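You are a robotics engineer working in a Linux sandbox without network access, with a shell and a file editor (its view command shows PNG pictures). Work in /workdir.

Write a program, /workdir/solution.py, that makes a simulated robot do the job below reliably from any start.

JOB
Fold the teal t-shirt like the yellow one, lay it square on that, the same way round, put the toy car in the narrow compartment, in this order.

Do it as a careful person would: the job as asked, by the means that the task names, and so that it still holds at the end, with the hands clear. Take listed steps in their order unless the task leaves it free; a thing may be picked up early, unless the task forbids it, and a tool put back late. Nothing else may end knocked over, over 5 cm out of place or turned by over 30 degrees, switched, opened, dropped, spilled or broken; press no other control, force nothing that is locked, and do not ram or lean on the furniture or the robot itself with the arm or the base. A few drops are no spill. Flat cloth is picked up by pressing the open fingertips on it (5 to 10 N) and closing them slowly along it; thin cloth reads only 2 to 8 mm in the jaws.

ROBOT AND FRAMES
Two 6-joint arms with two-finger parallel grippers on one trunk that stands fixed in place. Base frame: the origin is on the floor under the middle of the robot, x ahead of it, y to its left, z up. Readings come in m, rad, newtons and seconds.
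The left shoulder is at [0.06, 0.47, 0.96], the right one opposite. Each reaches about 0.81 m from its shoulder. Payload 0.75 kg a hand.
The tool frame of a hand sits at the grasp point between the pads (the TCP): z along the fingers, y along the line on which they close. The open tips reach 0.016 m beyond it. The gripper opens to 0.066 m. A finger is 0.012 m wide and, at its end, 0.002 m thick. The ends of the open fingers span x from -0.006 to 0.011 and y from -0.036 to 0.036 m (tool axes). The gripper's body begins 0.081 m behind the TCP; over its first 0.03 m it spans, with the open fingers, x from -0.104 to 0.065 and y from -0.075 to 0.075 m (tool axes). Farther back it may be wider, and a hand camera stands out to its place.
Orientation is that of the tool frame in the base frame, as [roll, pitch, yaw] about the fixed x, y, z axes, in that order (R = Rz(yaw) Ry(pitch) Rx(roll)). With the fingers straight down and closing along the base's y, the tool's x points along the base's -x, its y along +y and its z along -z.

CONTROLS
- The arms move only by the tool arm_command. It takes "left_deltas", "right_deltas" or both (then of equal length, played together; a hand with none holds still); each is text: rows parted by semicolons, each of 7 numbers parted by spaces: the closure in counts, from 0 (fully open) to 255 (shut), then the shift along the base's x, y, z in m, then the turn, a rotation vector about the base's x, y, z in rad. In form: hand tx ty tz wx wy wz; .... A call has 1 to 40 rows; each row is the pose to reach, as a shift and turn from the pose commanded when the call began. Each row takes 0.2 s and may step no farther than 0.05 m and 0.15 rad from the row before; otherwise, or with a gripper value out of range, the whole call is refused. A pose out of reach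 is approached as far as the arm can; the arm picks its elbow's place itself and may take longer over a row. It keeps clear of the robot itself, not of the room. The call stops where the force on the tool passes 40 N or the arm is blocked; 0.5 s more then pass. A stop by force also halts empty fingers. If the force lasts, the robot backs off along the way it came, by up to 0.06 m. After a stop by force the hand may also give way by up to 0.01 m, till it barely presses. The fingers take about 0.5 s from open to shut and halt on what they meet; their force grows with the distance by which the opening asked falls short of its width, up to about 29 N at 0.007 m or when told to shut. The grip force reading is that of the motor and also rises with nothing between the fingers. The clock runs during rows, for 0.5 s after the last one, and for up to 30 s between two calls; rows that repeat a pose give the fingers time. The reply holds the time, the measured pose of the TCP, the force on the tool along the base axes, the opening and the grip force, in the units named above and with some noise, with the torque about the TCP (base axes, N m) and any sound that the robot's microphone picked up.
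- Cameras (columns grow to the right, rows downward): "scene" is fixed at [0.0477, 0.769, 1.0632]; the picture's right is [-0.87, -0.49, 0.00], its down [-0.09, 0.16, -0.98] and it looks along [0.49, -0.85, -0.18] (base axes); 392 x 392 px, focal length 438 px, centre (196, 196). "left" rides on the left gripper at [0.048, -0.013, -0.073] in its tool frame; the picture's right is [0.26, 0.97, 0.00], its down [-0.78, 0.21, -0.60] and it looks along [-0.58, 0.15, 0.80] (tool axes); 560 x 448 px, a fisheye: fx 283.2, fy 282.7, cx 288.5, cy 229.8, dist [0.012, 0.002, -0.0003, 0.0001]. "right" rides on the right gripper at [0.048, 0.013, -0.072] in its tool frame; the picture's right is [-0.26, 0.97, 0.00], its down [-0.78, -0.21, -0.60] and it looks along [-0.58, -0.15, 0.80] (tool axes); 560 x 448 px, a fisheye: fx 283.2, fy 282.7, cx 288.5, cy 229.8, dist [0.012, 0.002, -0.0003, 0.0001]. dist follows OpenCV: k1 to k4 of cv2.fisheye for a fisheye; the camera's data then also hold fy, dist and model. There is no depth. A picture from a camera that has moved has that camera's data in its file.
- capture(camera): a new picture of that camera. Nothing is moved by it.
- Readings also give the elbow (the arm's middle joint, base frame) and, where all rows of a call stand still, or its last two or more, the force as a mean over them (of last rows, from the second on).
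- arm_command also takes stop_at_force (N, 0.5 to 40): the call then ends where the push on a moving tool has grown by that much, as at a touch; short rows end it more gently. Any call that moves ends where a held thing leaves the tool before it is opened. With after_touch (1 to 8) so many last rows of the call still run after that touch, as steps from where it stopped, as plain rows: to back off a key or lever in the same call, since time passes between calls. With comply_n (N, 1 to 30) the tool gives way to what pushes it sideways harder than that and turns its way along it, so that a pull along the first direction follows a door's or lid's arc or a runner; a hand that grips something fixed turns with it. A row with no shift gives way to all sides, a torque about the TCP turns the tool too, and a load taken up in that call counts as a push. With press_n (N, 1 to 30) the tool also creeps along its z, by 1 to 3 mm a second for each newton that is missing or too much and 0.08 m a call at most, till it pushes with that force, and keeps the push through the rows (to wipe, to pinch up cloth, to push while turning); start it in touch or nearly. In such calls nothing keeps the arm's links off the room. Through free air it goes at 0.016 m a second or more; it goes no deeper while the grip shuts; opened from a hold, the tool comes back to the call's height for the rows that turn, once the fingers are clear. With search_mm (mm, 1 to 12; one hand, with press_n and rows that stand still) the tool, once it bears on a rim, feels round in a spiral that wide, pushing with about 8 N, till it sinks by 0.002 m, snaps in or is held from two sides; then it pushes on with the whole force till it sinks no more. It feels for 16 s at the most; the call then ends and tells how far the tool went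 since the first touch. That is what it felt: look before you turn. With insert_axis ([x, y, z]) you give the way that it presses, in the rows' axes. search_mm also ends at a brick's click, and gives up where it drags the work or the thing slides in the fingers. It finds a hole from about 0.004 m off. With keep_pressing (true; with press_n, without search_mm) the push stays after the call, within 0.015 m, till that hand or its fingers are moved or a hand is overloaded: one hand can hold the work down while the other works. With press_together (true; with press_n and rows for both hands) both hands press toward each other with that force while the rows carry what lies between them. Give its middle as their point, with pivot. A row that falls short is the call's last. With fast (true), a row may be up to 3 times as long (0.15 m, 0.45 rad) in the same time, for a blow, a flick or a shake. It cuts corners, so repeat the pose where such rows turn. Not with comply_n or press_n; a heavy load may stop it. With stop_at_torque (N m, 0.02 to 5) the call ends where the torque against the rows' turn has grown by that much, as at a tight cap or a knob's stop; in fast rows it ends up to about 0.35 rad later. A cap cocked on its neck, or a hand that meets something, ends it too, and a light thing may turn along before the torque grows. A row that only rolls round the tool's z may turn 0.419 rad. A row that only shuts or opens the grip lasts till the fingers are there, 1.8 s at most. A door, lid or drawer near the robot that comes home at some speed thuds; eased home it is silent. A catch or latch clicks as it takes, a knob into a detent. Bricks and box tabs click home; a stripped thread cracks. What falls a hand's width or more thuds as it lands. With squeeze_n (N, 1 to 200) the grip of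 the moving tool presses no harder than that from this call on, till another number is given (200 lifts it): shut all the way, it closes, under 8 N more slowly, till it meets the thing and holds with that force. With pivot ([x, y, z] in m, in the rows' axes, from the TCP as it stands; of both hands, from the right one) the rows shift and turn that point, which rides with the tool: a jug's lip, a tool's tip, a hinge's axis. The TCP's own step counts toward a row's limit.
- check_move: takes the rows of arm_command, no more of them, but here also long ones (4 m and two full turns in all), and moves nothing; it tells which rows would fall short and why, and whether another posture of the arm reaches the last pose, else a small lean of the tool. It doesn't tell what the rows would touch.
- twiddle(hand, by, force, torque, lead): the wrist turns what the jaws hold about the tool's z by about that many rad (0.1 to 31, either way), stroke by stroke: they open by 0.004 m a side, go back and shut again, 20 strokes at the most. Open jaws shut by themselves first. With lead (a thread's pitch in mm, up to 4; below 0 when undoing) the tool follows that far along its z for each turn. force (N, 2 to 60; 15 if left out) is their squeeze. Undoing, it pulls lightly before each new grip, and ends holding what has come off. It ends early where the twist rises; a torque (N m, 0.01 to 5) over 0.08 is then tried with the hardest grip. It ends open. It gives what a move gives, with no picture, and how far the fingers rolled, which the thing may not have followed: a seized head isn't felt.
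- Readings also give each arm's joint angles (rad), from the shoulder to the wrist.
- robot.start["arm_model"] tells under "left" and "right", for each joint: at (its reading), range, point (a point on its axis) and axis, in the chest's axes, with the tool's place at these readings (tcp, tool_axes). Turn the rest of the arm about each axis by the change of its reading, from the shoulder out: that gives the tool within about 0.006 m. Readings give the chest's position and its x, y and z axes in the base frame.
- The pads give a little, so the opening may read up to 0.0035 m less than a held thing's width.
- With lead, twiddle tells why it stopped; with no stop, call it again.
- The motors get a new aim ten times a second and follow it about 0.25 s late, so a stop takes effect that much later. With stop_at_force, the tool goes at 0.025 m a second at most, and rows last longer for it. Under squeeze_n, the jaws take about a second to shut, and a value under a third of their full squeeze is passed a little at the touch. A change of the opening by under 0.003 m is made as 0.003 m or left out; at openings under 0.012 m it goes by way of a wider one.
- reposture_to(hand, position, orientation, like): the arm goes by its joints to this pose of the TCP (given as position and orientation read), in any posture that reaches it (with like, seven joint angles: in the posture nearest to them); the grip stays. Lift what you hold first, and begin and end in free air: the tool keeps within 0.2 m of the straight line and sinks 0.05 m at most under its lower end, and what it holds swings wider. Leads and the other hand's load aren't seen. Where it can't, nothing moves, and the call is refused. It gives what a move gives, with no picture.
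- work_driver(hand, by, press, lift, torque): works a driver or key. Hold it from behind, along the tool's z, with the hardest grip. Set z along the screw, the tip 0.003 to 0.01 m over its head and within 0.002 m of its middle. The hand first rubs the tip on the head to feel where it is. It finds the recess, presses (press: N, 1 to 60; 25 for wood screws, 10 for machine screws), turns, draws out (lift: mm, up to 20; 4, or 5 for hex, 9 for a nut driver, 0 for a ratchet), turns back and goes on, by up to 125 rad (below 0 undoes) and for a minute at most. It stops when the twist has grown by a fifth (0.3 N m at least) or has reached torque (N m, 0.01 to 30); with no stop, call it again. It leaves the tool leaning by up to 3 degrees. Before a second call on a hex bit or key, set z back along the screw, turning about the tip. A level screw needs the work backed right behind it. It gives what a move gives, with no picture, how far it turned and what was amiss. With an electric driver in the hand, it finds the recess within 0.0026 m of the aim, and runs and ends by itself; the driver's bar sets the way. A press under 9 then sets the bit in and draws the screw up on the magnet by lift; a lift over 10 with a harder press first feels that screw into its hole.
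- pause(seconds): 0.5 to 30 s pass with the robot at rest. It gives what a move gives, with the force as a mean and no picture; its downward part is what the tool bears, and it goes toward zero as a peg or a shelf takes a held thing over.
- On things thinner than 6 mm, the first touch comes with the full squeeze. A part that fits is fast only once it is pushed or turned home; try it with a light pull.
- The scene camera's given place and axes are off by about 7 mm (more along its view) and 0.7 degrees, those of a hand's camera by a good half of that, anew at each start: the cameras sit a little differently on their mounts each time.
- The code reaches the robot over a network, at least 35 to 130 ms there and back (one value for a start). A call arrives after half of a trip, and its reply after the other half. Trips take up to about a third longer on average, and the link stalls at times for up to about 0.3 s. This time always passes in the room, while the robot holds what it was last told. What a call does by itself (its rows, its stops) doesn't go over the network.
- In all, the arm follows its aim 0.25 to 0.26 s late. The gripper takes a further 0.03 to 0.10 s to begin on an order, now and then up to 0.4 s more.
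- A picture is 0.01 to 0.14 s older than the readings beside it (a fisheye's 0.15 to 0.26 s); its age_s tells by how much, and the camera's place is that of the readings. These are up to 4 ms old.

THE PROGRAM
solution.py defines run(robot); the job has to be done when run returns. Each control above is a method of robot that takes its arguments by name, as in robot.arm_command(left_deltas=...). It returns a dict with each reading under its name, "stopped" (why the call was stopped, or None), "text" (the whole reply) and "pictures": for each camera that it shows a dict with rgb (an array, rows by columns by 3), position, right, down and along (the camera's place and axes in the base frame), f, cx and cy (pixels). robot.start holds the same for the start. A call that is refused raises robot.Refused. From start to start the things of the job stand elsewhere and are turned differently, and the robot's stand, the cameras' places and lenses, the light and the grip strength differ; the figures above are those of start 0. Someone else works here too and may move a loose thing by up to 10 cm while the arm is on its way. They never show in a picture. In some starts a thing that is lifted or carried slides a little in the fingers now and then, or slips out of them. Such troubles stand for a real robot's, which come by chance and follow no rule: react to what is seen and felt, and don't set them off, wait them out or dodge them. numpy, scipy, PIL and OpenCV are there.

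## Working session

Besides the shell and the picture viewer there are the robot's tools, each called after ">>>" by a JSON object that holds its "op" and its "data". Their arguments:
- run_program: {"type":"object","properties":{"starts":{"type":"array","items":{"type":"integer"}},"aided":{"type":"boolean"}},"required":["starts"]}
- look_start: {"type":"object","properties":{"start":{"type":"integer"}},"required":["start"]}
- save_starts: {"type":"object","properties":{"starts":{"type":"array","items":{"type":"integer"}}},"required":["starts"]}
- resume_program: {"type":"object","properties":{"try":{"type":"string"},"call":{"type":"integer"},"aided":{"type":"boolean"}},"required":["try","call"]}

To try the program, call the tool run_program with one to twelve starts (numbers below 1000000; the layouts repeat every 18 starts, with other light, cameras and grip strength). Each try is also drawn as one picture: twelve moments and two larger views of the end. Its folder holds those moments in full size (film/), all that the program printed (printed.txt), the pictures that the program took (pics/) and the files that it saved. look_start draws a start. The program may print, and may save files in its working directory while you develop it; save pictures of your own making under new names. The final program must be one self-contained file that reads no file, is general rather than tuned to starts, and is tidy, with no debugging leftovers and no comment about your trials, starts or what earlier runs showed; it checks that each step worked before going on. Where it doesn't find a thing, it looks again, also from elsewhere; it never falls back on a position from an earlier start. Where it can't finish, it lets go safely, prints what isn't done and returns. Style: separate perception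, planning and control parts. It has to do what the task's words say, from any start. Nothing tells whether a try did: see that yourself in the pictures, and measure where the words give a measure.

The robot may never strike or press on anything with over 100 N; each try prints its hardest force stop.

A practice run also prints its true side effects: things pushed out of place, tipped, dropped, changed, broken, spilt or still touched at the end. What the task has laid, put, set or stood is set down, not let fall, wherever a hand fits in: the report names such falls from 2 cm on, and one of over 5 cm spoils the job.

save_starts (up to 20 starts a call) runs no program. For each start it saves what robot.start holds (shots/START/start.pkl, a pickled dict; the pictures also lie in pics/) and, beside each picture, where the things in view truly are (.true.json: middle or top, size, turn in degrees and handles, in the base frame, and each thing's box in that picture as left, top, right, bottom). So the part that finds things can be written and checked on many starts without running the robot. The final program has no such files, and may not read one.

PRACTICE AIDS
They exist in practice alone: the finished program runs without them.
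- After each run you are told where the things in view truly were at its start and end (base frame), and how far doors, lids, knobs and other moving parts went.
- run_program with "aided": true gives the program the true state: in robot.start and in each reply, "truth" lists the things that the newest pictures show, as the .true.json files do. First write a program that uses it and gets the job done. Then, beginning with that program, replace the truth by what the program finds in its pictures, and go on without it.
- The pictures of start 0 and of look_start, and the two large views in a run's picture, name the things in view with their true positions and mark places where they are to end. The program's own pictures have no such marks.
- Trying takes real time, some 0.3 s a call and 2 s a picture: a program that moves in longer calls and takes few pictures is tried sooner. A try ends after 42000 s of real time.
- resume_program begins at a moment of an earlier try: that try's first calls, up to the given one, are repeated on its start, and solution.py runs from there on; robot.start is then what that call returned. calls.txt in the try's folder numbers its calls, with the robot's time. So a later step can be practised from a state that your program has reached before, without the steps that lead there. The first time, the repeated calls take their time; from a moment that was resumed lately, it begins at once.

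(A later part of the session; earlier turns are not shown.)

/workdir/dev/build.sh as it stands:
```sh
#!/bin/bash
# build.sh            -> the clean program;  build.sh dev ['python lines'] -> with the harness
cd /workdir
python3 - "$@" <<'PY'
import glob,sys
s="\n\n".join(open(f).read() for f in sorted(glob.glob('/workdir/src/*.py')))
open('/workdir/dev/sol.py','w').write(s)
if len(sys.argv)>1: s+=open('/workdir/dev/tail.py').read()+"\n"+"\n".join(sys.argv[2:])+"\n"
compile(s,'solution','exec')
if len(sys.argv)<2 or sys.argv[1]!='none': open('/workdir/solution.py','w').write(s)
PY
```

```bash
cd /workdir; cat src/d_control.py src/a_geometry.py
```

```text
# =====================================================================================
# Control: moving
# =====================================================================================

ROW_SHIFT, ROW_TURN, ROWS_PER_CALL = 0.048, 0.145, 40
SHUT, EMPTY_WIDTH = 0.0, 0.0007


def rows_needed(a, b, shift=ROW_SHIFT, turn=ROW_TURN):
    travel = max(dist(a.tip, b.tip), dist(tcp(a), tcp(b)))
    return int(max(np.ceil(travel / shift), np.ceil(np.linalg.norm(rotvec(b.R @ a.R.T)) / turn), 1))


def tcp(pose):
    return pose.tip - TIP * pose.R[:, 2]


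def row_text(origin, rows):
    lines = []
    for pose, opening in rows:
        closure = int(round(255 * np.clip(1 - opening / FULL_OPENING, 0, 1)))
        change = np.r_[tcp(pose) - tcp(origin), rotvec(pose.R @ origin.R.T)]
        lines.append(f"{closure} " + " ".join(f"{x:.5f}" for x in change))
    return "; ".join(lines)


def early_end(reply):
    """Why a call ended before its last row was done, or None."""
    return reply["stopped"] or next((line for line in reply["text"].splitlines() if "out of reach" in line), None)


def listed(ways):
    return {h: [way] if isinstance(way, Pose) else list(way) for h, way in ways.items()}


class Body:
    """Moves the hands in true coordinates, and keeps the newest readings."""

    def __init__(self, robot):
        self.robot = robot
        chest = np.array(robot.start["chest position"])
        self.arms = {h: Arm(robot.start["arm_model"][h], chest) for h in HANDS}
        self.take(robot.start)
        self.opening = {h: FULL_OPENING for h in HANDS}
        self.holding = {h: False for h in HANDS}
        self.sent, self.aim, self.lag = {}, {}, {}
        for hand in HANDS:
            self.restart(hand)

    def take(self, reply):
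        self.read, self.width = {}, {}
        for hand in HANDS:
            R = Rotation.from_euler("xyz", reply[hand + "_orientation"]).as_matrix()
            self.read[hand] = Pose(np.array(reply[hand + "_position"]) + TIP * R[:, 2], R)
            self.width[hand] = reply[hand + "_width"]

    def restart(self, hand):
        """Go on from the measured pose, which the robot takes as its command after a stop."""
        self.sent[hand], self.aim[hand] = self.read[hand], self.pose(hand)
        self.lag[hand] = np.zeros(6)

    def rest(self):
        """Send both hands to their resting poses, which makes the commanded poses known exactly."""
        for hand, pose in REST.items():
            self.take(self.robot.reposture_to(
                hand=hand, position=tcp(pose).tolist(), like=np.insert(self.arms[hand].inverse(pose), 2, 0).tolist(),
                orientation=Rotation.from_matrix(pose.R).as_euler("xyz").tolist()))
            self.restart(hand)
            self.sent[hand] = pose

    def pose(self, hand):
        return self.arms[hand].true_pose(self.read[hand])

    def held(self):
        """Where the fingertips truly are, with the axes that they were sent to."""
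        return {h: Pose(self.pose(h).tip, self.aim[h].R) for h in HANDS}

    def look(self, *hands, wait=0.5):
        """Pictures from these hands' cameras, once all has come to rest."""
        self.take(self.robot.pause(seconds=wait))
        self.check_holds()
        return [View(self.robot.capture(camera=h)["pictures"][h], self.arms[h], self.read[h]) for h in hands]

    def commands(self, hand, path):
        """The poses to command for a true path: joint errors and friction are allowed for."""
        arm, lag, poses = self.arms[hand], self.lag[hand], []
        before = arm.inverse(self.aim[hand])
        for pose in path:
            q = arm.inverse(pose)
            if q is None:
                raise Failure(f"the {hand} arm does not reach {np.round(pose.tip, 2)}")
            step = q - (q if before is None else before)
            lifting = np.array([0.004, 0.0042 * abs(arm.gravity_torque(q)[1]), 0.014, 0.004, 0.005, 0.005])
            lowering = np.array([0.004, 0.0, 0.002, 0.004, 0.003, 0.005])
            lag = np.clip(lag + 4 * step, -lifting, lowering)
            poses.append((arm.forward(q - arm.joint_error(q) + lag), lag))
            before = q
        return poses

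    def play(self, paths, openings=None):
        """Run equally long true paths, one for each hand named, with one opening or one for each pose."""
        count = max(map(len, paths.values()), default=0)
        done, stops = 0, 0
        while done < count:
            commands = {h: self.commands(h, paths[h][done:]) for h in paths}
            rows, index, last = {h: [] for h in paths}, [], dict(self.sent)
            for i in range(count - done):
                parts = max(rows_needed(last[h], commands[h][i][0]) for h in paths)
                if index and len(index) + parts > ROWS_PER_CALL:
                    break
                for h in paths:
                    opening = self.opening[h] if openings is None else np.broadcast_to(openings, count)[done + i]
                    rows[h] += [(between(last[h], commands[h][i][0], (k + 1) / parts), opening) for k in range(parts)]
                    last[h] = commands[h][i][0]
                index += [i] * parts
            reply = self.robot.arm_command(**{h + "_deltas": row_text(self.sent[h], rows[h]) for h in paths})
            self.take(reply)
            trouble = early_end(reply)
            row = re.search(r"row (\d+)", trouble or "")
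            row = min(int(row[1]), len(index)) - 1 if row else -1
            for h in paths:
                self.sent[h], self.lag[h] = commands[h][index[row]]
                self.aim[h], self.opening[h] = paths[h][done + index[row]], rows[h][row][1]
                if trouble:
                    self.restart(h)
            self.check_holds()
            done, stops = done + index[row] + 1, stops + bool(trouble)
            if stops > 2:
                raise Failure("an arm is held up: " + trouble)

    def check_holds(self):
        lost = [h for h in HANDS if self.holding[h] and self.width[h] < EMPTY_WIDTH]
        for hand in lost:
            self.holding[hand] = False
        if lost:
            raise Failure(f"the {' and the '.join(lost)} hand lost its hold")

    def lines(self, starts, ways, step, turn):
        """Paths along straight lines through the poses, the hands going leg by leg together."""
        paths, at = {h: [] for h in ways}, dict(starts)
        for leg in zip(*ways.values()):
            ends = dict(zip(ways, leg))
            for h, end in ends.items():
                if self.arms[h].margin(end) < -0.05:
                    raise Failure(f"the {h} arm does not reach {np.round(end.tip, 2)}")
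            count = max(rows_needed(at[h], ends[h], step, turn) for h in ways)
            for h in ways:
                paths[h] += [between(at[h], ends[h], (i + 1) / count) for i in range(count)]
            at.update(ends)
        return paths

    def move(self, step=0.028, turn=0.1, opening=None, **ways):
        """Move the hands named along straight lines through their poses."""
        self.play(self.lines(self.aim, listed(ways), step, turn), opening)

    def travel(self, opening=None, step=0.025, **ways):
        """Move the hands named to their first poses by turning each joint evenly, then on along lines."""
        ways, spans, count = listed(ways), {}, 1
        for h, (end, *_) in ways.items():
            spans[h] = start, goal = self.arms[h].inverse(self.aim[h]), self.arms[h].inverse(end)
            if start is None or self.arms[h].margin(end) < 0:
                raise Failure(f"the {h} arm does not reach {np.round(end.tip, 2)}")
            coarse = [self.arms[h].forward(q) for q in np.linspace(start, goal, 7)]
            count = max(count, *(rows_needed(a, b, 0.04 / 6, 0.125 / 6) for a, b in zip(coarse, coarse[1:])))
        onward = self.lines({h: way[0] for h, way in ways.items()}, {h: way[1:] for h, way in ways.items()}, step, 0.1)
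        paths = {h: [self.arms[h].forward(q) for q in np.linspace(*spans[h], count + 1)[1:]] + onward[h] for h in ways}
        self.play(paths, opening)

    def set_opening(self, hands, opening, rows=1):
        """Open or shut the fingers where they are."""
        ramp = np.linspace(max((self.opening[h] for h in hands), default=0), opening, rows + 1)[1:]
        self.holding.update({h: False for h in hands})
        self.play({h: [raised(self.aim[h], 0.0002 * (i % 2 - 1)) for i in range(rows + 1)] for h in hands},
                  [*ramp, opening])
        self.holding.update({h: opening == SHUT and self.width[h] > EMPTY_WIDTH for h in hands})


# =====================================================================================
# Control: taking hold and letting go
# =====================================================================================

class Hands(Body):
    """The ways in which the hands take hold of things."""

    def pressing(self, hand, pose, force):
        """The pose to aim at for the soft arm to press at `pose` with about this force."""
        return raised(pose, -force * self.arms[hand].radius(pose.tip) ** 2 / 310)

    def corrected(self, hand, pose):
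        """The pose to aim at for the hand to get to `pose`, given how far it is off its aim now."""
        return Pose(pose.tip - self.pose(hand).tip + self.aim[hand].tip, pose.R)

    def pinch(self, plan, opening=0.024):
        """Pinch up flat cloth; plan(extra) gives the hands' poses, so much farther from its edge."""
        for extra in (0.0, 0.004, 0.009):
            poses = {h: pose for h, pose in plan(extra).items() if not self.holding[h]}
            first = 0.075 if extra else 0.12
            self.travel(opening + 2 * extra, **{h: [raised(p, first), raised(p, 0.025)] for h, p in poses.items()})
            aims = {}
            for h, pose in poses.items():
                arm = self.arms[h]
                creep = along(arm.bearing(pose.tip)) * 0.02 * max(arm.radius(pose.tip) - 0.4, 0)
                aims[h] = self.pressing(h, self.corrected(h, Pose(pose.tip - np.append(creep, -0.002), pose.R)), 7)
            self.move(0.009, **aims)
            self.set_opening(poses, SHUT, 5)
            missed = [h for h in poses if not self.holding[h]]
            if not missed:
                return
            self.release(missed, opening, 0.05)
        raise Failure("the cloth was not caught")

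    def scoop(self, edges, opening):
        """Slide the lower fingers under these edges and shut on all their layers."""
        table = {h: 0.0 for h in edges}

        def poses(*places):
            return {h: [scooping(self.arms[h], *edges[h], depth, table[h] + height, width)
                        for depth, height, width in places] for h in edges}

        self.travel(opening, **poses((-0.02, 0.14, opening), (-0.018, 0.03, opening)))
        self.move(0.012, **poses((-0.014, -0.005, opening)))
        table = {h: self.pose(h).tip[2] - level[0].tip[2] for h, level in poses((0.0, 0.0, opening)).items()}
        if max(table.values()) > 0.015:
            raise Failure("a hand has come down on something")
        self.move(0.01, **poses((-0.014, 0.001, opening), (0.022, 0.003, opening)))
        widths = [*np.linspace(opening, SHUT, 6)[1:], SHUT, SHUT]
        self.play(poses(*((0.022, 0.003 + 0.0007 * i, w) for i, w in enumerate(widths[1:] + [SHUT]))), widths)
        self.holding.update({h: self.width[h] > EMPTY_WIDTH for h in edges})
        if not all(self.holding[h] for h in edges):
            raise Failure("the cloth's edge was not caught")

    def drag(self, hand, poses):
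        """Draw cloth along under the open fingertips."""
        self.travel(FULL_OPENING, **{hand: [raised(poses[0], 0.12), raised(poses[0], 0.04)]})
        self.move(0.015, **{hand: self.pressing(hand, poses[0], 4)})
        self.move(0.02, 0.07, **{hand: [self.pressing(hand, pose, 4) for pose in poses[1:]]})
        self.move(**{hand: raised(poses[-1], 0.1)})

    def release(self, hands, opening=0.025, up=0.1):
        self.set_opening(hands, opening)
        self.move(**{h: reaching(self.arms[h], self.aim[h].tip + UP * up, yaw_of(self.aim[h]))
                     if self.arms[h].margin(raised(self.aim[h], up)) < 0.05 else raised(self.aim[h], up) for h in hands})

    def withdraw(self, opening):
        """Open both hands and draw the fingers out from under the cloth."""
        self.set_opening(HANDS, opening, 3)
        self.move(0.018, **{h: [backed(self.aim[h], 0.04), raised(backed(self.aim[h], 0.05), 0.1)] for h in HANDS})
"""Fold the teal t-shirt, lay it on the yellow one and put the toy car in the narrow compartment."""
import itertools
import re
from collections import namedtuple

import cv2
import numpy as np
from scipy import ndimage
from scipy.optimize import least_squares, minimize
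from scipy.spatial import cKDTree
from scipy.spatial.transform import Rotation

# =====================================================================================
# Geometry
# =====================================================================================

HANDS = ("left", "right")
TABLE_Z = 0.74
TIP = 0.016                     # the fingertips lie this far beyond the TCP
FULL_OPENING = 0.066
UP = np.array([0.0, 0.0, 1.0])
FINGERS_DOWN = np.diag([-1.0, 1.0, -1.0])
rad = np.radians

Pose = namedtuple("Pose", "tip R")      # the point between the fingertips and the tool's axes


class Failure(Exception):
    """A step that could not be done."""


def unit(v):
    v = np.asarray(v, float)
    return v / max(np.linalg.norm(v), 1e-12)


def rot(w):
    return cv2.Rodrigues(np.asarray(w, float).reshape(3, 1))[0]


def rotvec(R):
    return Rotation.from_matrix(R).as_rotvec()


def nearest_rotation(M):
    u, _, v = np.linalg.svd(M)
    return u @ v


def wrap(angle):
    return (angle + np.pi) % (2 * np.pi) - np.pi


def heading(v):
    return float(np.arctan2(v[1], v[0]))


def along(angle):
    return np.array([np.cos(angle), np.sin(angle)])


def perp(v):
    return np.array([-v[1], v[0]])


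def dist(a, b):
    return float(np.linalg.norm(np.asarray(a, float) - b))


def above(xy, height):
    return np.array([xy[0], xy[1], TABLE_Z + height])


def tool_axes(yaw, lean=0.0, toward=None):
    """Fingers down with the camera facing `yaw`, the tips then swung by `lean` to `toward`."""
    toward = yaw if toward is None else toward
    return rot(lean * np.array([np.sin(toward), -np.cos(toward), 0.0])) @ rot(UP * yaw) @ FINGERS_DOWN


def between(a, b, t):
    return Pose(a.tip + t * (b.tip - a.tip), rot(t * rotvec(b.R @ a.R.T)) @ a.R)


class Arm:
    """Kinematics of one arm, and the errors between its readings and its true pose."""

    LINK_MASSES = (0.8, 0.8, 0.9)

    def __init__(self, model, chest):
        real = [0, 1, 3, 4, 5, 6]
        self.q0 = np.array(model["at"])[real]
        self.limits = np.array(model["range"])[real]
        self.points = np.array(model["point"])[real] + chest
        self.axes = np.array([unit(a) for a in np.array(model["axis"])[real]])
        self.p0 = np.array(model["tcp"]) + chest
        self.R0 = nearest_rotation(np.array(model["tool_axes"]).T)
        self.shoulder = self.points[1]
        upper = self.points[2] - self.points[1]
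        self.lengths = (np.linalg.norm(upper), dist(self.points[4], self.points[2]),
                        dist(self.p0, self.points[4]))
        self.sign = np.sign(self.axes[0, 2])
        self.bend = np.arctan2(upper[:2] @ along(self.sign * self.q0[0]), upper[2]) - self.q0[1]
        self.limits[2, 0] = self.bend + 0.1
        self.errors = np.zeros(18)      # joint offsets, joint sags, camera turn, camera shift

    def frames(self, q):
        """Points on the joints' axes, these axes, and the TCP's place and axes."""
        R, t, points, axes = np.eye(3), np.zeros(3), [], []
        for point, axis, angle in zip(self.points, self.axes, q - self.q0):
            points.append(R @ point + t)
            axes.append(R @ axis)
            turn = rot(axis * angle)
            t, R = R @ (point - turn @ point) + t, R @ turn
        return np.array(points), np.array(axes), R @ self.p0 + t, R @ self.R0

    def forward(self, q):
        p, R = self.frames(q)[2:]
        return Pose(p + TIP * R[:, 2], R)

    def inverse(self, pose):
        l1, l2, l3 = self.lengths
        z = pose.R[:, 2]
        wrist = pose.tip - (l3 + TIP) * z - self.shoulder
        swing, reach = heading(wrist), np.linalg.norm(wrist)
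        if not 0.05 < reach < l1 + l2:
            return None
        upper = (np.arctan2(np.hypot(*wrist[:2]), wrist[2])
                 - np.arccos((l1 ** 2 + reach ** 2 - l2 ** 2) / (2 * l1 * reach)))
        lower = upper + np.pi - np.arccos((l1 ** 2 + l2 ** 2 - reach ** 2) / (2 * l1 * l2))
        side = np.append(perp(along(swing)), 0.0)
        forearm = np.append(along(swing) * np.sin(lower), np.cos(lower))
        hinge = unit(np.cross(forearm, z))
        return np.array([
            self.sign * swing, upper - self.bend, lower - upper + self.bend,
            self.sign * np.arctan2(np.cross(side, hinge) @ forearm, side @ hinge),
            np.arccos(np.clip(forearm @ z, -1, 1)),
            self.sign * np.arctan2(np.cross(hinge, pose.R[:, 1]) @ z, hinge @ pose.R[:, 1])])

    def margin(self, pose):
        """The angle by which the nearest joint stays off its limit; below zero if out of reach."""
        q = self.inverse(pose)
        if q is None:
            return -1.0
        return float(min((q - self.limits[:, 0]).min(), (self.limits[:, 1] - q).min(), q[4] - 0.1))

    def gravity_torque(self, q):
        points, axes, _, R = self.frames(q)
        centres = [(points[1] + points[2]) / 2, (points[2] + points[4]) / 2, points[4] + 0.09 * R[:, 2]]
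        torque = np.zeros(6)
        for centre, mass, last in zip(centres, self.LINK_MASSES, (1, 2, 5)):
            moments = np.cross(centre - points[:last + 1], -9.81 * mass * UP)
            torque[:last + 1] += (moments * axes[:last + 1]).sum(1)
        return torque

    def joint_error(self, q):
        return self.errors[:6] + self.errors[6:12] * self.gravity_torque(q)

    def true_pose(self, read):
        q = self.inverse(read)
        return read if q is None else self.forward(q + self.joint_error(q))

    def bearing(self, point):
        return heading(np.asarray(point)[:2] - self.shoulder[:2])

    def radius(self, point):
        return np.linalg.norm(np.asarray(point)[..., :2] - self.shoulder[:2], axis=-1)


class Camera:
    """A picture with the place and the lens of its camera."""

    def __init__(self, picture):
        self.rgb = picture["rgb"]
        self.p = np.array(picture["position"], float)
        self.R = nearest_rotation(np.array([picture["right"], picture["down"], picture["along"]]).T)
        self.focal = np.array([picture["f"], picture.get("fy", picture["f"])])
        self.centre = np.array([picture["cx"], picture["cy"]])
        self.k = np.array(picture["dist"]) if "dist" in picture else None

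    def stretch(self, angle):
        a2 = angle * angle
        return 1 + a2 * (self.k[0] + a2 * (self.k[1] + a2 * (self.k[2] + a2 * self.k[3])))

    def project(self, points):
        local = (np.asarray(points, float) - self.p) @ self.R
        if self.k is None:
            return local[..., :2] / np.maximum(local[..., 2:], 1e-6) * self.focal + self.centre
        off_axis = np.hypot(local[..., 0], local[..., 1])
        angle = np.arctan2(off_axis, local[..., 2])
        scale = angle * self.stretch(angle) / np.maximum(off_axis, 1e-9)
        return local[..., :2] * scale[..., None] * self.focal + self.centre

    def own_rays(self, pixels):
        m = (np.asarray(pixels, float) - self.centre) / self.focal
        bent = np.maximum(np.linalg.norm(m, axis=-1), 1e-9)
        angle = np.arctan(bent)
        if self.k is not None:
            for _ in range(6):
                angle = bent / self.stretch(angle)
        return np.concatenate([m * (np.sin(angle) / bent)[..., None], np.cos(angle)[..., None]], -1)

    def rays(self, pixels):
        return self.own_rays(pixels) @ self.R.T

    def on_plane(self, pixels, z):
        d = self.rays(pixels)
        return self.p + d * ((z - self.p[2]) / d[..., 2])[..., None]
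```

```bash
cd /workdir; cat src/b2_things.py src/b3_shirt.py
```

```text
# =====================================================================================
# Perception: the things on the table
# =====================================================================================

class Block(namedtuple("Block", "centre yaw size top")):
    """An upright block; its first size is measured along `yaw`."""

    def local(self, points):
        return (np.asarray(points)[..., :2] - self.centre) @ np.c_[along(self.yaw), perp(along(self.yaw))]

    def distance(self, points):
        """How far points lie outside of its outline, seen from above."""
        beyond = np.abs(self.local(points)) - np.asarray(self.size) / 2
        return np.linalg.norm(np.maximum(beyond, 0), axis=-1) + np.minimum(beyond.max(-1), 0)

    def at(self, offsets):
        """The places that lie so far ahead and to the left of its middle."""
        return self.centre + np.asarray(offsets) @ np.array([along(self.yaw), perp(along(self.yaw))])

    def corners(self):
        return self.at(np.array([(1, 1), (1, -1), (-1, -1), (-1, 1)]) * self.size / 2)

    def outline(self):
        return np.linspace(self.corners(), np.roll(self.corners(), 1, 0), 24).reshape(-1, 2)

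    def offset(self, other):
        """How far its corners lie from those of another block, at most."""
        return np.linalg.norm(self.corners() - other.corners(), axis=1).max()

    def carried(self, old, new):
        """Where this block is once the block `old`, which holds it, has become `new`."""
        return self._replace(centre=new.at(old.local(self.centre)), yaw=self.yaw + new.yaw - old.yaw)

    def facing(self, direction):
        """The same block, with the one of its four yaws that is nearest to the direction."""
        quarters = int(np.round(wrap(direction - self.yaw) / (np.pi / 2)))
        size = np.asarray(self.size)[::-1] if quarters % 2 else self.size
        return self._replace(yaw=wrap(self.yaw + quarters * np.pi / 2), size=size)


COLOURS = {     # bounds on log(red / green) and log(blue / green), the table being grey
    "teal": (-3.0, -0.3, -0.08, 0.28),
    "pink": (0.15, 0.62, 0.055, 0.4),
    "red": (0.62, 3.0, -0.06, 0.3),
    "yellow": (-0.1, 0.22, -3.0, -0.33),
}


def coloured(view, name):
    red, blue = np.log(view.colour[..., 0] / view.colour[..., 1]), np.log(view.colour[..., 2] / view.colour[..., 1])
    low_red, high_red, low_blue, high_blue = COLOURS[name]
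    return (low_red < red) & (red < high_red) & (low_blue < blue) & (blue < high_blue)


class Plan:
    """A map of a level plane, seen from above."""

    def __init__(self, z, low=(0.1, -0.75), high=(1.1, 0.7), cell=0.004):
        self.low, self.cell = np.array(low, float), cell
        x, y = np.meshgrid(np.arange(low[0], high[0], cell), np.arange(low[1], high[1], cell))
        self.points = np.dstack([x, y, np.full_like(x, z)])

    def places(self, pixels):
        return self.low + np.asarray(pixels) * self.cell

    def pixels(self, places):
        return (np.asarray(places)[..., :2] - self.low) / self.cell

    def blend(self, views, image_of):
        """The mean of the views' images on this plane, steep and near views counting most."""
        total, weights = 0.0, 0.0
        for view in views:
            pixels = view.project(self.points)
            steepness = (view.p[2] - self.points[..., 2]) / np.linalg.norm(self.points - view.p, axis=2)
            weight = (sample(~view.hidden, pixels) > 0.99) * np.maximum(steepness, 0) ** 4
            total, weights = total + weight * sample(image_of(view), pixels), weights + weight
        return total / np.maximum(weights, 1e-6), weights > 0.01

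    def filled(self, outline):
        mask = np.zeros(self.points.shape[:2], np.uint8)
        return cv2.fillPoly(mask, [np.int32(np.round(self.pixels(outline)))], 1)

    def patches(self, mask, least_area):
        """The outlines of the mask's patches, the largest first."""
        outlines = cv2.findContours(mask.astype(np.uint8), cv2.RETR_EXTERNAL, cv2.CHAIN_APPROX_NONE)[0]
        return [self.places(outline[:, 0]) for outline in sorted(outlines, key=cv2.contourArea, reverse=True)
                if cv2.contourArea(outline) * self.cell ** 2 > least_area]


def block_around(points, top):
    centre, size, angle = cv2.minAreaRect(np.float32(points))
    return Block(np.array(centre), rad(angle), np.array(size), top)


def coloured_blocks(views, names, top, least_area):
    """Rough blocks around the patches that show these colours at a height."""
    plan = Plan(top)
    share, _ = plan.blend(views, lambda view: sum(coloured(view, name) for name in names))
    mask = cv2.morphologyEx((share > 0.55).astype(np.uint8), cv2.MORPH_CLOSE, disc(3))
    return [block_around(outline, top) for outline in plan.patches(mask, least_area)]


def outline_rays(view, names, near, bottom):
    """The rays along the outline of the coloured thing that the rough block `near` stands for."""
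    mask = sum(coloured(view, name) for name in names).astype(np.uint8)
    mask = cv2.morphologyEx(cv2.morphologyEx(mask, cv2.MORPH_CLOSE, disc(2)), cv2.MORPH_OPEN, disc(1))
    outlines = cv2.findContours(mask, cv2.RETR_EXTERNAL, cv2.CHAIN_APPROX_NONE)[0]
    pixels = np.concatenate([outline[:, 0] for outline in outlines if len(outline) > 30] + [np.zeros((0, 2))]) + 0.5
    rays = view.rays(pixels)
    pixels = pixels[(rays[:, 2] < -0.3) & (np.abs(block_misfit(near, bottom, view.p, rays)) < 0.02)]
    if len(pixels) < 20:
        return np.zeros((0, 3))
    hull = cv2.convexHull(np.float32(view.on_plane(pixels, near.top)[:, :2]))
    depth = np.array([cv2.pointPolygonTest(hull, tuple(p), True) for p in view.on_plane(pixels, near.top)[:, :2]])
    visible = cv2.erode((~view.hidden).astype(np.uint8), disc(3), borderValue=0)
    return view.rays(spread(pixels[(depth < 0.003) & (sample(visible, pixels) > 0.5)], 80))


def block_misfit(block, bottom, origin, rays):
    """How far rays pass outside of a block."""
    heights = np.linspace(bottom, block.top, 5)[:, None]
    places = origin + rays * ((heights - origin[2]) / np.minimum(rays[:, 2], -0.01))[..., None]
    return block.distance(places).min(0) * np.abs(rays[:, 2])


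def fit_block(views, names, guess, bottom=TABLE_Z):
    """The block whose outline fits the coloured thing's in all the views."""
    outlines = [(view.p, outline_rays(view, names, guess, bottom)) for view in views]
    if sum(len(rays) for _, rays in outlines) < 30:
        return guess
    x = start = np.r_[guess.centre, guess.yaw, guess.size, guess.top]
    leeway = np.array([0.02, 0.02, 0.3, 0.02, 0.02, 0.002])

    def residuals(x, scale):
        block = Block(x[:2], x[2], x[3:5], x[5])
        misfits = np.concatenate([block_misfit(block, bottom, *outline) for outline in outlines])
        return np.r_[0.3 * softened(misfits / scale), (x - start) / leeway]

    for scale in (0.006, 0.002):
        x = least_squares(residuals, x, args=(scale,), x_scale=leeway, max_nfev=20).x
    return Block(x[:2], x[2], x[3:5], x[5])


def star_centre(views, outline, height):
    """The middle of the white print on the shirt within this outline, or None."""
    plan = Plan(height, outline.min(0) - 0.02, outline.max(0) + 0.02, 0.002)
    white, _ = plan.blend(views, lambda view: (np.abs(np.log(view.colour / view.colour[..., 1:2])).max(2) < 0.2)
                          & (view.colour[..., 1] > 0.6))
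    stars = plan.patches((white > 0.5) & (cv2.erode(plan.filled(outline), disc(6)) > 0), 0.0004)
    return stars[0].mean(0) if stars else None


BOX_HEIGHT, COMPARTMENT_FLOOR, PILE_HEIGHT, PACKET_HEIGHT, CAR_HEIGHT = 0.068, 0.03, 0.042, 0.025, 0.03
CAR_BODY, CAR_SIZE = (0.067, 0.024), (0.074, 0.041)


def find_pile(views):
    """The yellow shirt, its yaw pointing to its collar."""
    top = TABLE_Z + PILE_HEIGHT
    blocks = coloured_blocks(views, ["yellow"], top, 0.015)
    if not blocks:
        return None
    steep = sorted(views, key=lambda view: unit(np.append(blocks[0].centre, top) - view.p)[2])
    pile = fit_block(steep[:3], ["yellow"], blocks[0], top - 0.012)
    star = star_centre(views, pile.corners(), top)
    return None if star is None else pile.facing(heading(pile.centre - star))


def find_box(views, pile):
    """The box that the pile lies in, its yaw pointing from its narrow compartment to the pile."""
    blocks = coloured_blocks(views, ["pink", "yellow", "teal"], TABLE_Z + BOX_HEIGHT, 0.03)
    blocks = [block for block in blocks if block.distance(pile.centre) < 0]
    if not blocks:
        return None
    box = fit_block(views, ["pink"], fit_block(views, ["pink"], blocks[0]))
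    lengthwise = along(box.yaw + np.argmax(box.size) * np.pi / 2)
    return box.facing(heading(lengthwise * np.sign(lengthwise @ along(pile.yaw))))


def find_compartment(views, box, pile):
    """The narrow compartment: it lies between the box's end and the bright top of the divider."""
    plan = Plan(box.top, box.centre - 0.2, box.centre + 0.2, 0.002)
    brightness, seen = plan.blend(views, lambda view: view.colour[..., 2] * coloured(view, "pink"))
    local = box.local(plan.points)
    inside = seen & (np.abs(local[..., 1]) < 0.4 * box.size[1])
    widths = 2 * box.local(pile.centre)[0] + np.arange(-0.016, 0.025, 0.002)
    profile = np.array([brightness[inside & (np.abs(local[..., 0] + box.size[0] / 2 - width) < 0.0015)].mean()
                        for width in widths])
    width = widths[np.argmax(profile - ndimage.grey_opening(profile, 7))]
    return Block(box.at(((width - box.size[0]) / 2, 0)), box.yaw, np.array([width, box.size[1]]) - 0.006, box.top)


def find_car(views, floor=0.0):
    """The red thing of the toy car's size that stands at this height, its yaw pointing along it."""
    cars = []
    for block in coloured_blocks(views, ["red"], TABLE_Z + floor + CAR_HEIGHT, 0.0008):
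        block = fit_block(views, ["red"], block, TABLE_Z + floor + 0.008)
        cars.append(block.facing(block.yaw + np.argmax(block.size) * np.pi / 2))
    car = min(cars, key=lambda car: dist(car.size, CAR_BODY), default=None)
    return car._replace(size=np.array(CAR_SIZE)) if car and dist(car.size, CAR_BODY) < 0.022 else None


def not_bare(view):
    """Where the picture shows something other than the plain table top."""
    shade = np.log(view.colour)
    contrast = cv2.morphologyEx(cv2.GaussianBlur(shade, (0, 0), 1.0), cv2.MORPH_GRADIENT, disc(3)).max(2)
    return ((np.abs(shade - shade[..., 1:2]).max(2) > 0.1) | (np.abs(shade[..., 1]) > 0.45)
            | (contrast > max(0.12, 2 * np.median(contrast))))


class Room:
    """A map of how far places on the table lie from all things but those of the job."""

    def __init__(self, views, table, things):
        self.plan = Plan(TABLE_Z + 0.01, (table.near + 0.02, -0.7), (table.far - 0.02, table.left - 0.02))
        share, seen = self.plan.blend(views, not_bare)
        apart = np.min([thing.distance(self.plan.points) for thing in things], 0) > 0.025
        taken = (((share > 0.5) | ~seen) & apart).astype(np.uint8)
        for operation, radius in ((cv2.MORPH_CLOSE, 5), (cv2.MORPH_OPEN, 3), (cv2.MORPH_CLOSE, 12)):
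            taken = cv2.morphologyEx(taken, operation, disc(radius))
        self.clearance = ndimage.distance_transform_edt(taken == 0)

    def at(self, places):
        cells = self.plan.pixels(places).T[::-1]
        return ndimage.map_coordinates(self.clearance, cells, order=1, mode="nearest") * self.plan.cell
# =====================================================================================
# Perception: the teal shirt
# =====================================================================================

Corner = namedtuple("Corner", "place inward sharpness")


class Shirt(namedtuple("Shirt", "outline star whole")):
    """The lying shirt: its outline (counter-clockwise, a point every 2 mm), the middle of its print
    if that shows, and whether all of the outline was in sight."""

    def block(self, direction):
        return block_around(self.outline, TABLE_Z).facing(direction)

    def fill(self):
        """The share of its block that it covers."""
        return cv2.contourArea(np.float32(self.outline)) / np.prod(self.block(0.0).size)

    def corners(self, side=0.03):
        """The outline's jutting corners; `sharpness` is the angle by which the outline turns there."""
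        steps, outline = int(side / 0.002), self.outline
        before, after = outline - np.roll(outline, steps, 0), np.roll(outline, -steps, 0) - outline
        turn = wrap(np.arctan2(after[:, 1], after[:, 0]) - np.arctan2(before[:, 1], before[:, 0]))
        peaks = (turn == ndimage.maximum_filter1d(turn, 2 * steps, mode="wrap")) & (turn > rad(30))
        return [Corner(outline[i], unit(unit(after[i]) - unit(before[i])), turn[i]) for i in np.nonzero(peaks)[0]]

    def corner_near(self, place):
        near = [c for c in self.corners(0.024) if c.sharpness > rad(45) and dist(c.place, place) < 0.035]
        return min(near, key=lambda c: dist(c.place, place), default=None)

    def nearest(self, place):
        return self.outline[np.argmin(np.linalg.norm(self.outline - place, axis=1))]

    def sides(self, block, ahead):
        """Its left and its right edge, so far ahead of the middle of its block."""
        local = block.local(self.outline)
        across = local[np.abs(local[:, 0] - ahead) < 0.005, 1]
        return block.at([(ahead, across.max()), (ahead, across.min())])


def find_shirt(views, height):
    """The shirt whose edges lie at this height over the table, or None."""
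    plan = Plan(TABLE_Z + height, (0.1, -0.55), (0.95, 0.7), 0.002)
    share, seen = plan.blend(views, lambda view: coloured(view, "teal"))
    outlines = plan.patches(cv2.morphologyEx((share > 0.7).astype(np.uint8), cv2.MORPH_CLOSE, disc(2)), 0.006)
    if not outlines:
        return None
    outline = outlines[0] if cv2.contourArea(np.float32(outlines[0]), True) > 0 else outlines[0][::-1]
    outline = ndimage.gaussian_filter1d(outline, 1.0, axis=0, mode="wrap")
    run = np.r_[0, np.cumsum(np.linalg.norm(np.roll(outline, -1, 0) - outline, axis=1))]
    outline = np.c_[tuple(np.interp(np.arange(0, run[-1], 0.002), run[:-1], line, period=run[-1])
                          for line in outline.T)]
    rim = cv2.dilate(plan.filled(outline), disc(4)) - cv2.erode(plan.filled(outline), disc(1))
    return Shirt(outline, star_centre(views, outline, TABLE_Z + height), bool(seen[rim > 0].all()))


def hanging_ends(views, holder):
    """The ends of the hanging shirt, the lowest first: for each, its middle 2 cm above its tip."""
    offsets = np.arange(-0.14, 0.141, 0.004)
    heights = np.arange(holder[2] - 0.5, holder[2] - 0.15, 0.004)
    space = np.stack(np.meshgrid(holder[0] + offsets, holder[1] + offsets, heights, indexing="ij"), -1)
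    possible, witnesses = np.ones(space.shape[:3], bool), np.zeros(space.shape[:3])
    for view in views:
        pixels = view.project(space.reshape(-1, len(heights), 3))
        teal = cv2.dilate(coloured(view, "teal").astype(np.uint8), disc(1))
        teal, seen = (sample(image, pixels).reshape(possible.shape) > 0.5 for image in (teal, ~view.hidden))
        possible &= teal | ~seen
        witnesses += teal
    labels, count = ndimage.label(possible & (witnesses >= 2))
    if not count:
        return []
    cloth = labels == 1 + np.argmax(np.bincount(labels.ravel())[1:])
    underside = np.where(cloth.any(2), cloth.argmax(2), len(heights))
    ends = []
    for level in range(underside.min(), underside.min() + 12):
        lobes = ndimage.label(underside <= level + 5, np.ones((3, 3)))[0]
        for lobe in np.unique(lobes[underside == level]):
            if underside[lobes == lobe].min() == level:
                ends.append(np.append(space[lobes == lobe, 0, :2].mean(0), heights[0] + 0.004 * level + 0.016))
    return ends


# The shirt's pattern: across from its middle line, and up from its hem.
HEM_CORNER, ARMPIT, SLEEVE_TIP, SHOULDER = np.array([(0.135, 0.0), (0.146, 0.217), (0.231, 0.272), (0.128, 0.332)])
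SLEEVE = [ARMPIT, (0.182, 0.202), SLEEVE_TIP, SHOULDER]
COLLAR = [(0.056, 0.368), (0.05, 0.376), (0.025, 0.364), (0.0, 0.362)]
MIRROR = np.array([-1.0, 1.0])


def stitched(corners):
    """Points every 6 mm along a line through the corners."""
    corners = np.array(corners, float)
    return np.concatenate([np.linspace(a, b, int(dist(a, b) / 0.006) + 1, endpoint=False)
                           for a, b in zip(corners, corners[1:])])


OPEN_SLEEVE = stitched([(0.144, 0.18)] + SLEEVE + COLLAR[:1])
OPEN_SIDE = stitched([(0.0, 0.0), HEM_CORNER] + SLEEVE + COLLAR)
OPEN_TOP = stitched([(0.142, 0.14)] + SLEEVE + COLLAR + [MIRROR * p for p in COLLAR[-2::-1] + [SHOULDER]])


class Lie(namedtuple("Lie", "origin angle fit")):
    """How the pattern lies on the table, and the share of it that the outline bears out."""

    def axes(self):
        return np.array([along(self.angle), perp(along(self.angle))])

    def table(self, points):
        return self.origin + np.asarray(points) @ self.axes()

    def pattern(self, places):
        return (np.asarray(places)[..., :2] - self.origin) @ self.axes().T


def fit_pattern(shirt, part, tip=SLEEVE_TIP):
    """Where a part of the pattern fits the shirt's outline best; `tip` is a corner of that part."""
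    tree = cKDTree(shirt.outline)

    def gaps(x):
        return tree.query(Lie(x[:2], x[2], 0).table(part))[0]

    tries = [np.append(corner.place - Lie(0.0, angle, 0).table(tip), angle)
             for corner in shirt.corners() for angle in rad(np.arange(0, 360, 6))]
    tries.sort(key=lambda x: np.minimum(gaps(x), 0.025).sum())
    fits = [minimize(lambda x: np.log1p((gaps(x) / 0.005) ** 2).sum(), x, method="Nelder-Mead",
                     options={"initial_simplex": x + np.r_[np.zeros((1, 3)), np.diag([0.01, 0.01, 0.06])],
                              "xatol": 3e-4, "fatol": 0.1}) for x in tries[:4]]
    if not fits:
        return Lie(np.zeros(2), 0.0, 0.0)
    x = min(fits, key=lambda fit: fit.fun).x
    return Lie(x[:2], wrap(x[2]), float(np.mean(gaps(x) < 0.012)))


def open_sleeve_tips(shirt):
    """The corners that are the tips of sleeves lying flat, that of the shirt's own right sleeve first."""
    tips = []
    for side in (np.ones(2), MIRROR) if shirt.star is None else (MIRROR, np.ones(2)):
        lie = fit_pattern(shirt, OPEN_SLEEVE * side, SLEEVE_TIP * side)
        if lie.fit > 0.95:
            tips.append(shirt.corner_near(lie.table(SLEEVE_TIP * side)))
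    return [tip for tip in tips if tip]


def folded_edge(shirt, lie):
    """How far from the middle line the side opposite the open one ends, from the hem to the shoulder."""
    points = lie.pattern(shirt.outline)
    return np.array([-points[np.abs(points[:, 1] - up) < 0.004, 0].min(initial=0.0)
                     for up in np.linspace(0.03, 0.32, 16)])
```

```bash
cd /workdir; dev/build.sh dev "OPTS['stop']=lambda n,h: h.count('fold_side')>2 or h.count(n)>6 or len(h)>22" "OPTS['scene']={'lay_on_pile':[3,5,6]}"; tail -3 solution.py
```

```text
OPTS['stop']=lambda n,h: h.count('fold_side')>2 or h.count(n)>6 or len(h)>22
OPTS['scene']={'lay_on_pile':[3,5,6]}
```

>>> {"op": "run_program", "data": {"starts": [11,16], "aided": true}}

```text
start 11: the program ran to its end; ended at 630 s after 357 calls; force stops 0; side effects: none; picture: runs/050_start11/film.png
truly, at the start (base frame, m): teal t-shirt middle [0.569, 0.298, 0.762], its own corners (two of the hem, then the upper outer ends) [[0.482, 0.307, 0.742], [0.547, 0.216, 0.741], [0.608, 0.219, 0.741], [0.482, 0.381, 0.741]], the middle of its top edge [0.628, 0.284, 0.742], 25% lying open; toy car middle [0.444, -0.375, 0.759], turned -73.0 degrees; narrow compartment top [0.612, -0.264, 0.77], turned -116.0 degrees
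truly, at the end (base frame, m): teal t-shirt middle [0.748, -0.332, 0.803], its own corners (two of the hem, then the upper outer ends) [[0.826, -0.301, 0.797], [0.813, -0.381, 0.795], [0.796, -0.295, 0.81], [0.719, -0.352, 0.796]], the middle of its top edge [0.812, -0.353, 0.79], 22% lying open; toy car middle [0.608, -0.267, 0.789], turned -115.0 degrees; narrow compartment top [0.609, -0.263, 0.77], turned -115.0 degrees; small glue bottle middle [0.535, -0.57, 0.793], turned -90.0 degrees
The shirt is folded anew: its sides are not folded in
Trouble in spread: the shirt's hanging end was not caught
Trouble in spread: the right arm does not reach [0.55 0.13 0.99]
Trouble in spread: the left arm does not reach [0.52 0.03 0.73]
undone []

start 16: the program ran to its end; ended at 453 s after 279 calls; force stops 0; side effects: none; picture: runs/050_start16/film.png
truly, at the start (base frame, m): teal t-shirt middle [0.464, 0.357, 0.762], its own corners (two of the hem, then the upper outer ends) [[0.38, 0.38, 0.742], [0.43, 0.28, 0.741], [0.49, 0.273, 0.741], [0.391, 0.453, 0.741]], the middle of its top edge [0.521, 0.334, 0.742], 26% lying open; toy car middle [0.401, -0.311, 0.759], turned 64.0 degrees; narrow compartment top [0.312, -0.104, 0.77], turned -90.0 degrees; pink gift box middle [0.434, -0.104, 0.774], turned -90.0 degrees; folded yellow t-shirt middle [0.467, -0.103, 0.774], turned -90.0 degrees; folded white t-shirt middle [0.467, -0.104, 0.754], turned -90.0 degrees; spare roller sleeve middle [0.463, -0.395, 0.77], turned 90.0 degrees; small glue bottle middle [0.385, -0.42, 0.793], turned -90.0 degrees; pink lid middle [0.765, 0.39, 0.765], turned 2.0 degrees
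truly, at the end (base frame, m): teal t-shirt middle [0.454, -0.106, 0.803], its own corners (two of the hem, then the upper outer ends) [[0.495, -0.056, 0.795], [0.5, -0.085, 0.791], [0.484, -0.073, 0.807], [0.473, -0.161, 0.791]], the middle of its top edge [0.544, -0.093, 0.792], 24% lying open; toy car middle [0.307, -0.102, 0.789], turned 87.0 degrees; narrow compartment top [0.309, -0.106, 0.77], turned -91.0 degrees; small glue bottle middle [0.385, -0.42, 0.793], turned -90.0 degrees; spare roller sleeve middle [0.463, -0.395, 0.77], turned 90.0 degrees; small glue bottle middle [0.385, -0.492, 0.793], turned -70.0 degrees; spare roller sleeve middle [0.463, -0.458, 0.77], turned 90.0 degrees; round paste brush middle [0.296, -0.454, 0.757], turned 0.0 degrees; folded yellow t-shirt middle [0.466, -0.108, 0.774], turned -91.0 degrees; pink gift box middle [0.431, -0.108, 0.774], turned -91.0 degrees; spare roller sleeve middle [0.463, -0.521, 0.77], turned 90.0 degrees; folded white t-shirt middle [0.466, -0.109, 0.754], turned -91.0 degrees; red nozzle cap middle [0.355, -0.56, 0.751], turned 90.0 degrees; red nozzle cap middle [0.4, -0.56, 0.751], turned 90.0 degrees; spare roller sleeve middle [0.463, -0.584, 0.77], turned 90.0 degrees
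Trouble in spread: the car was not caught
undone []
```

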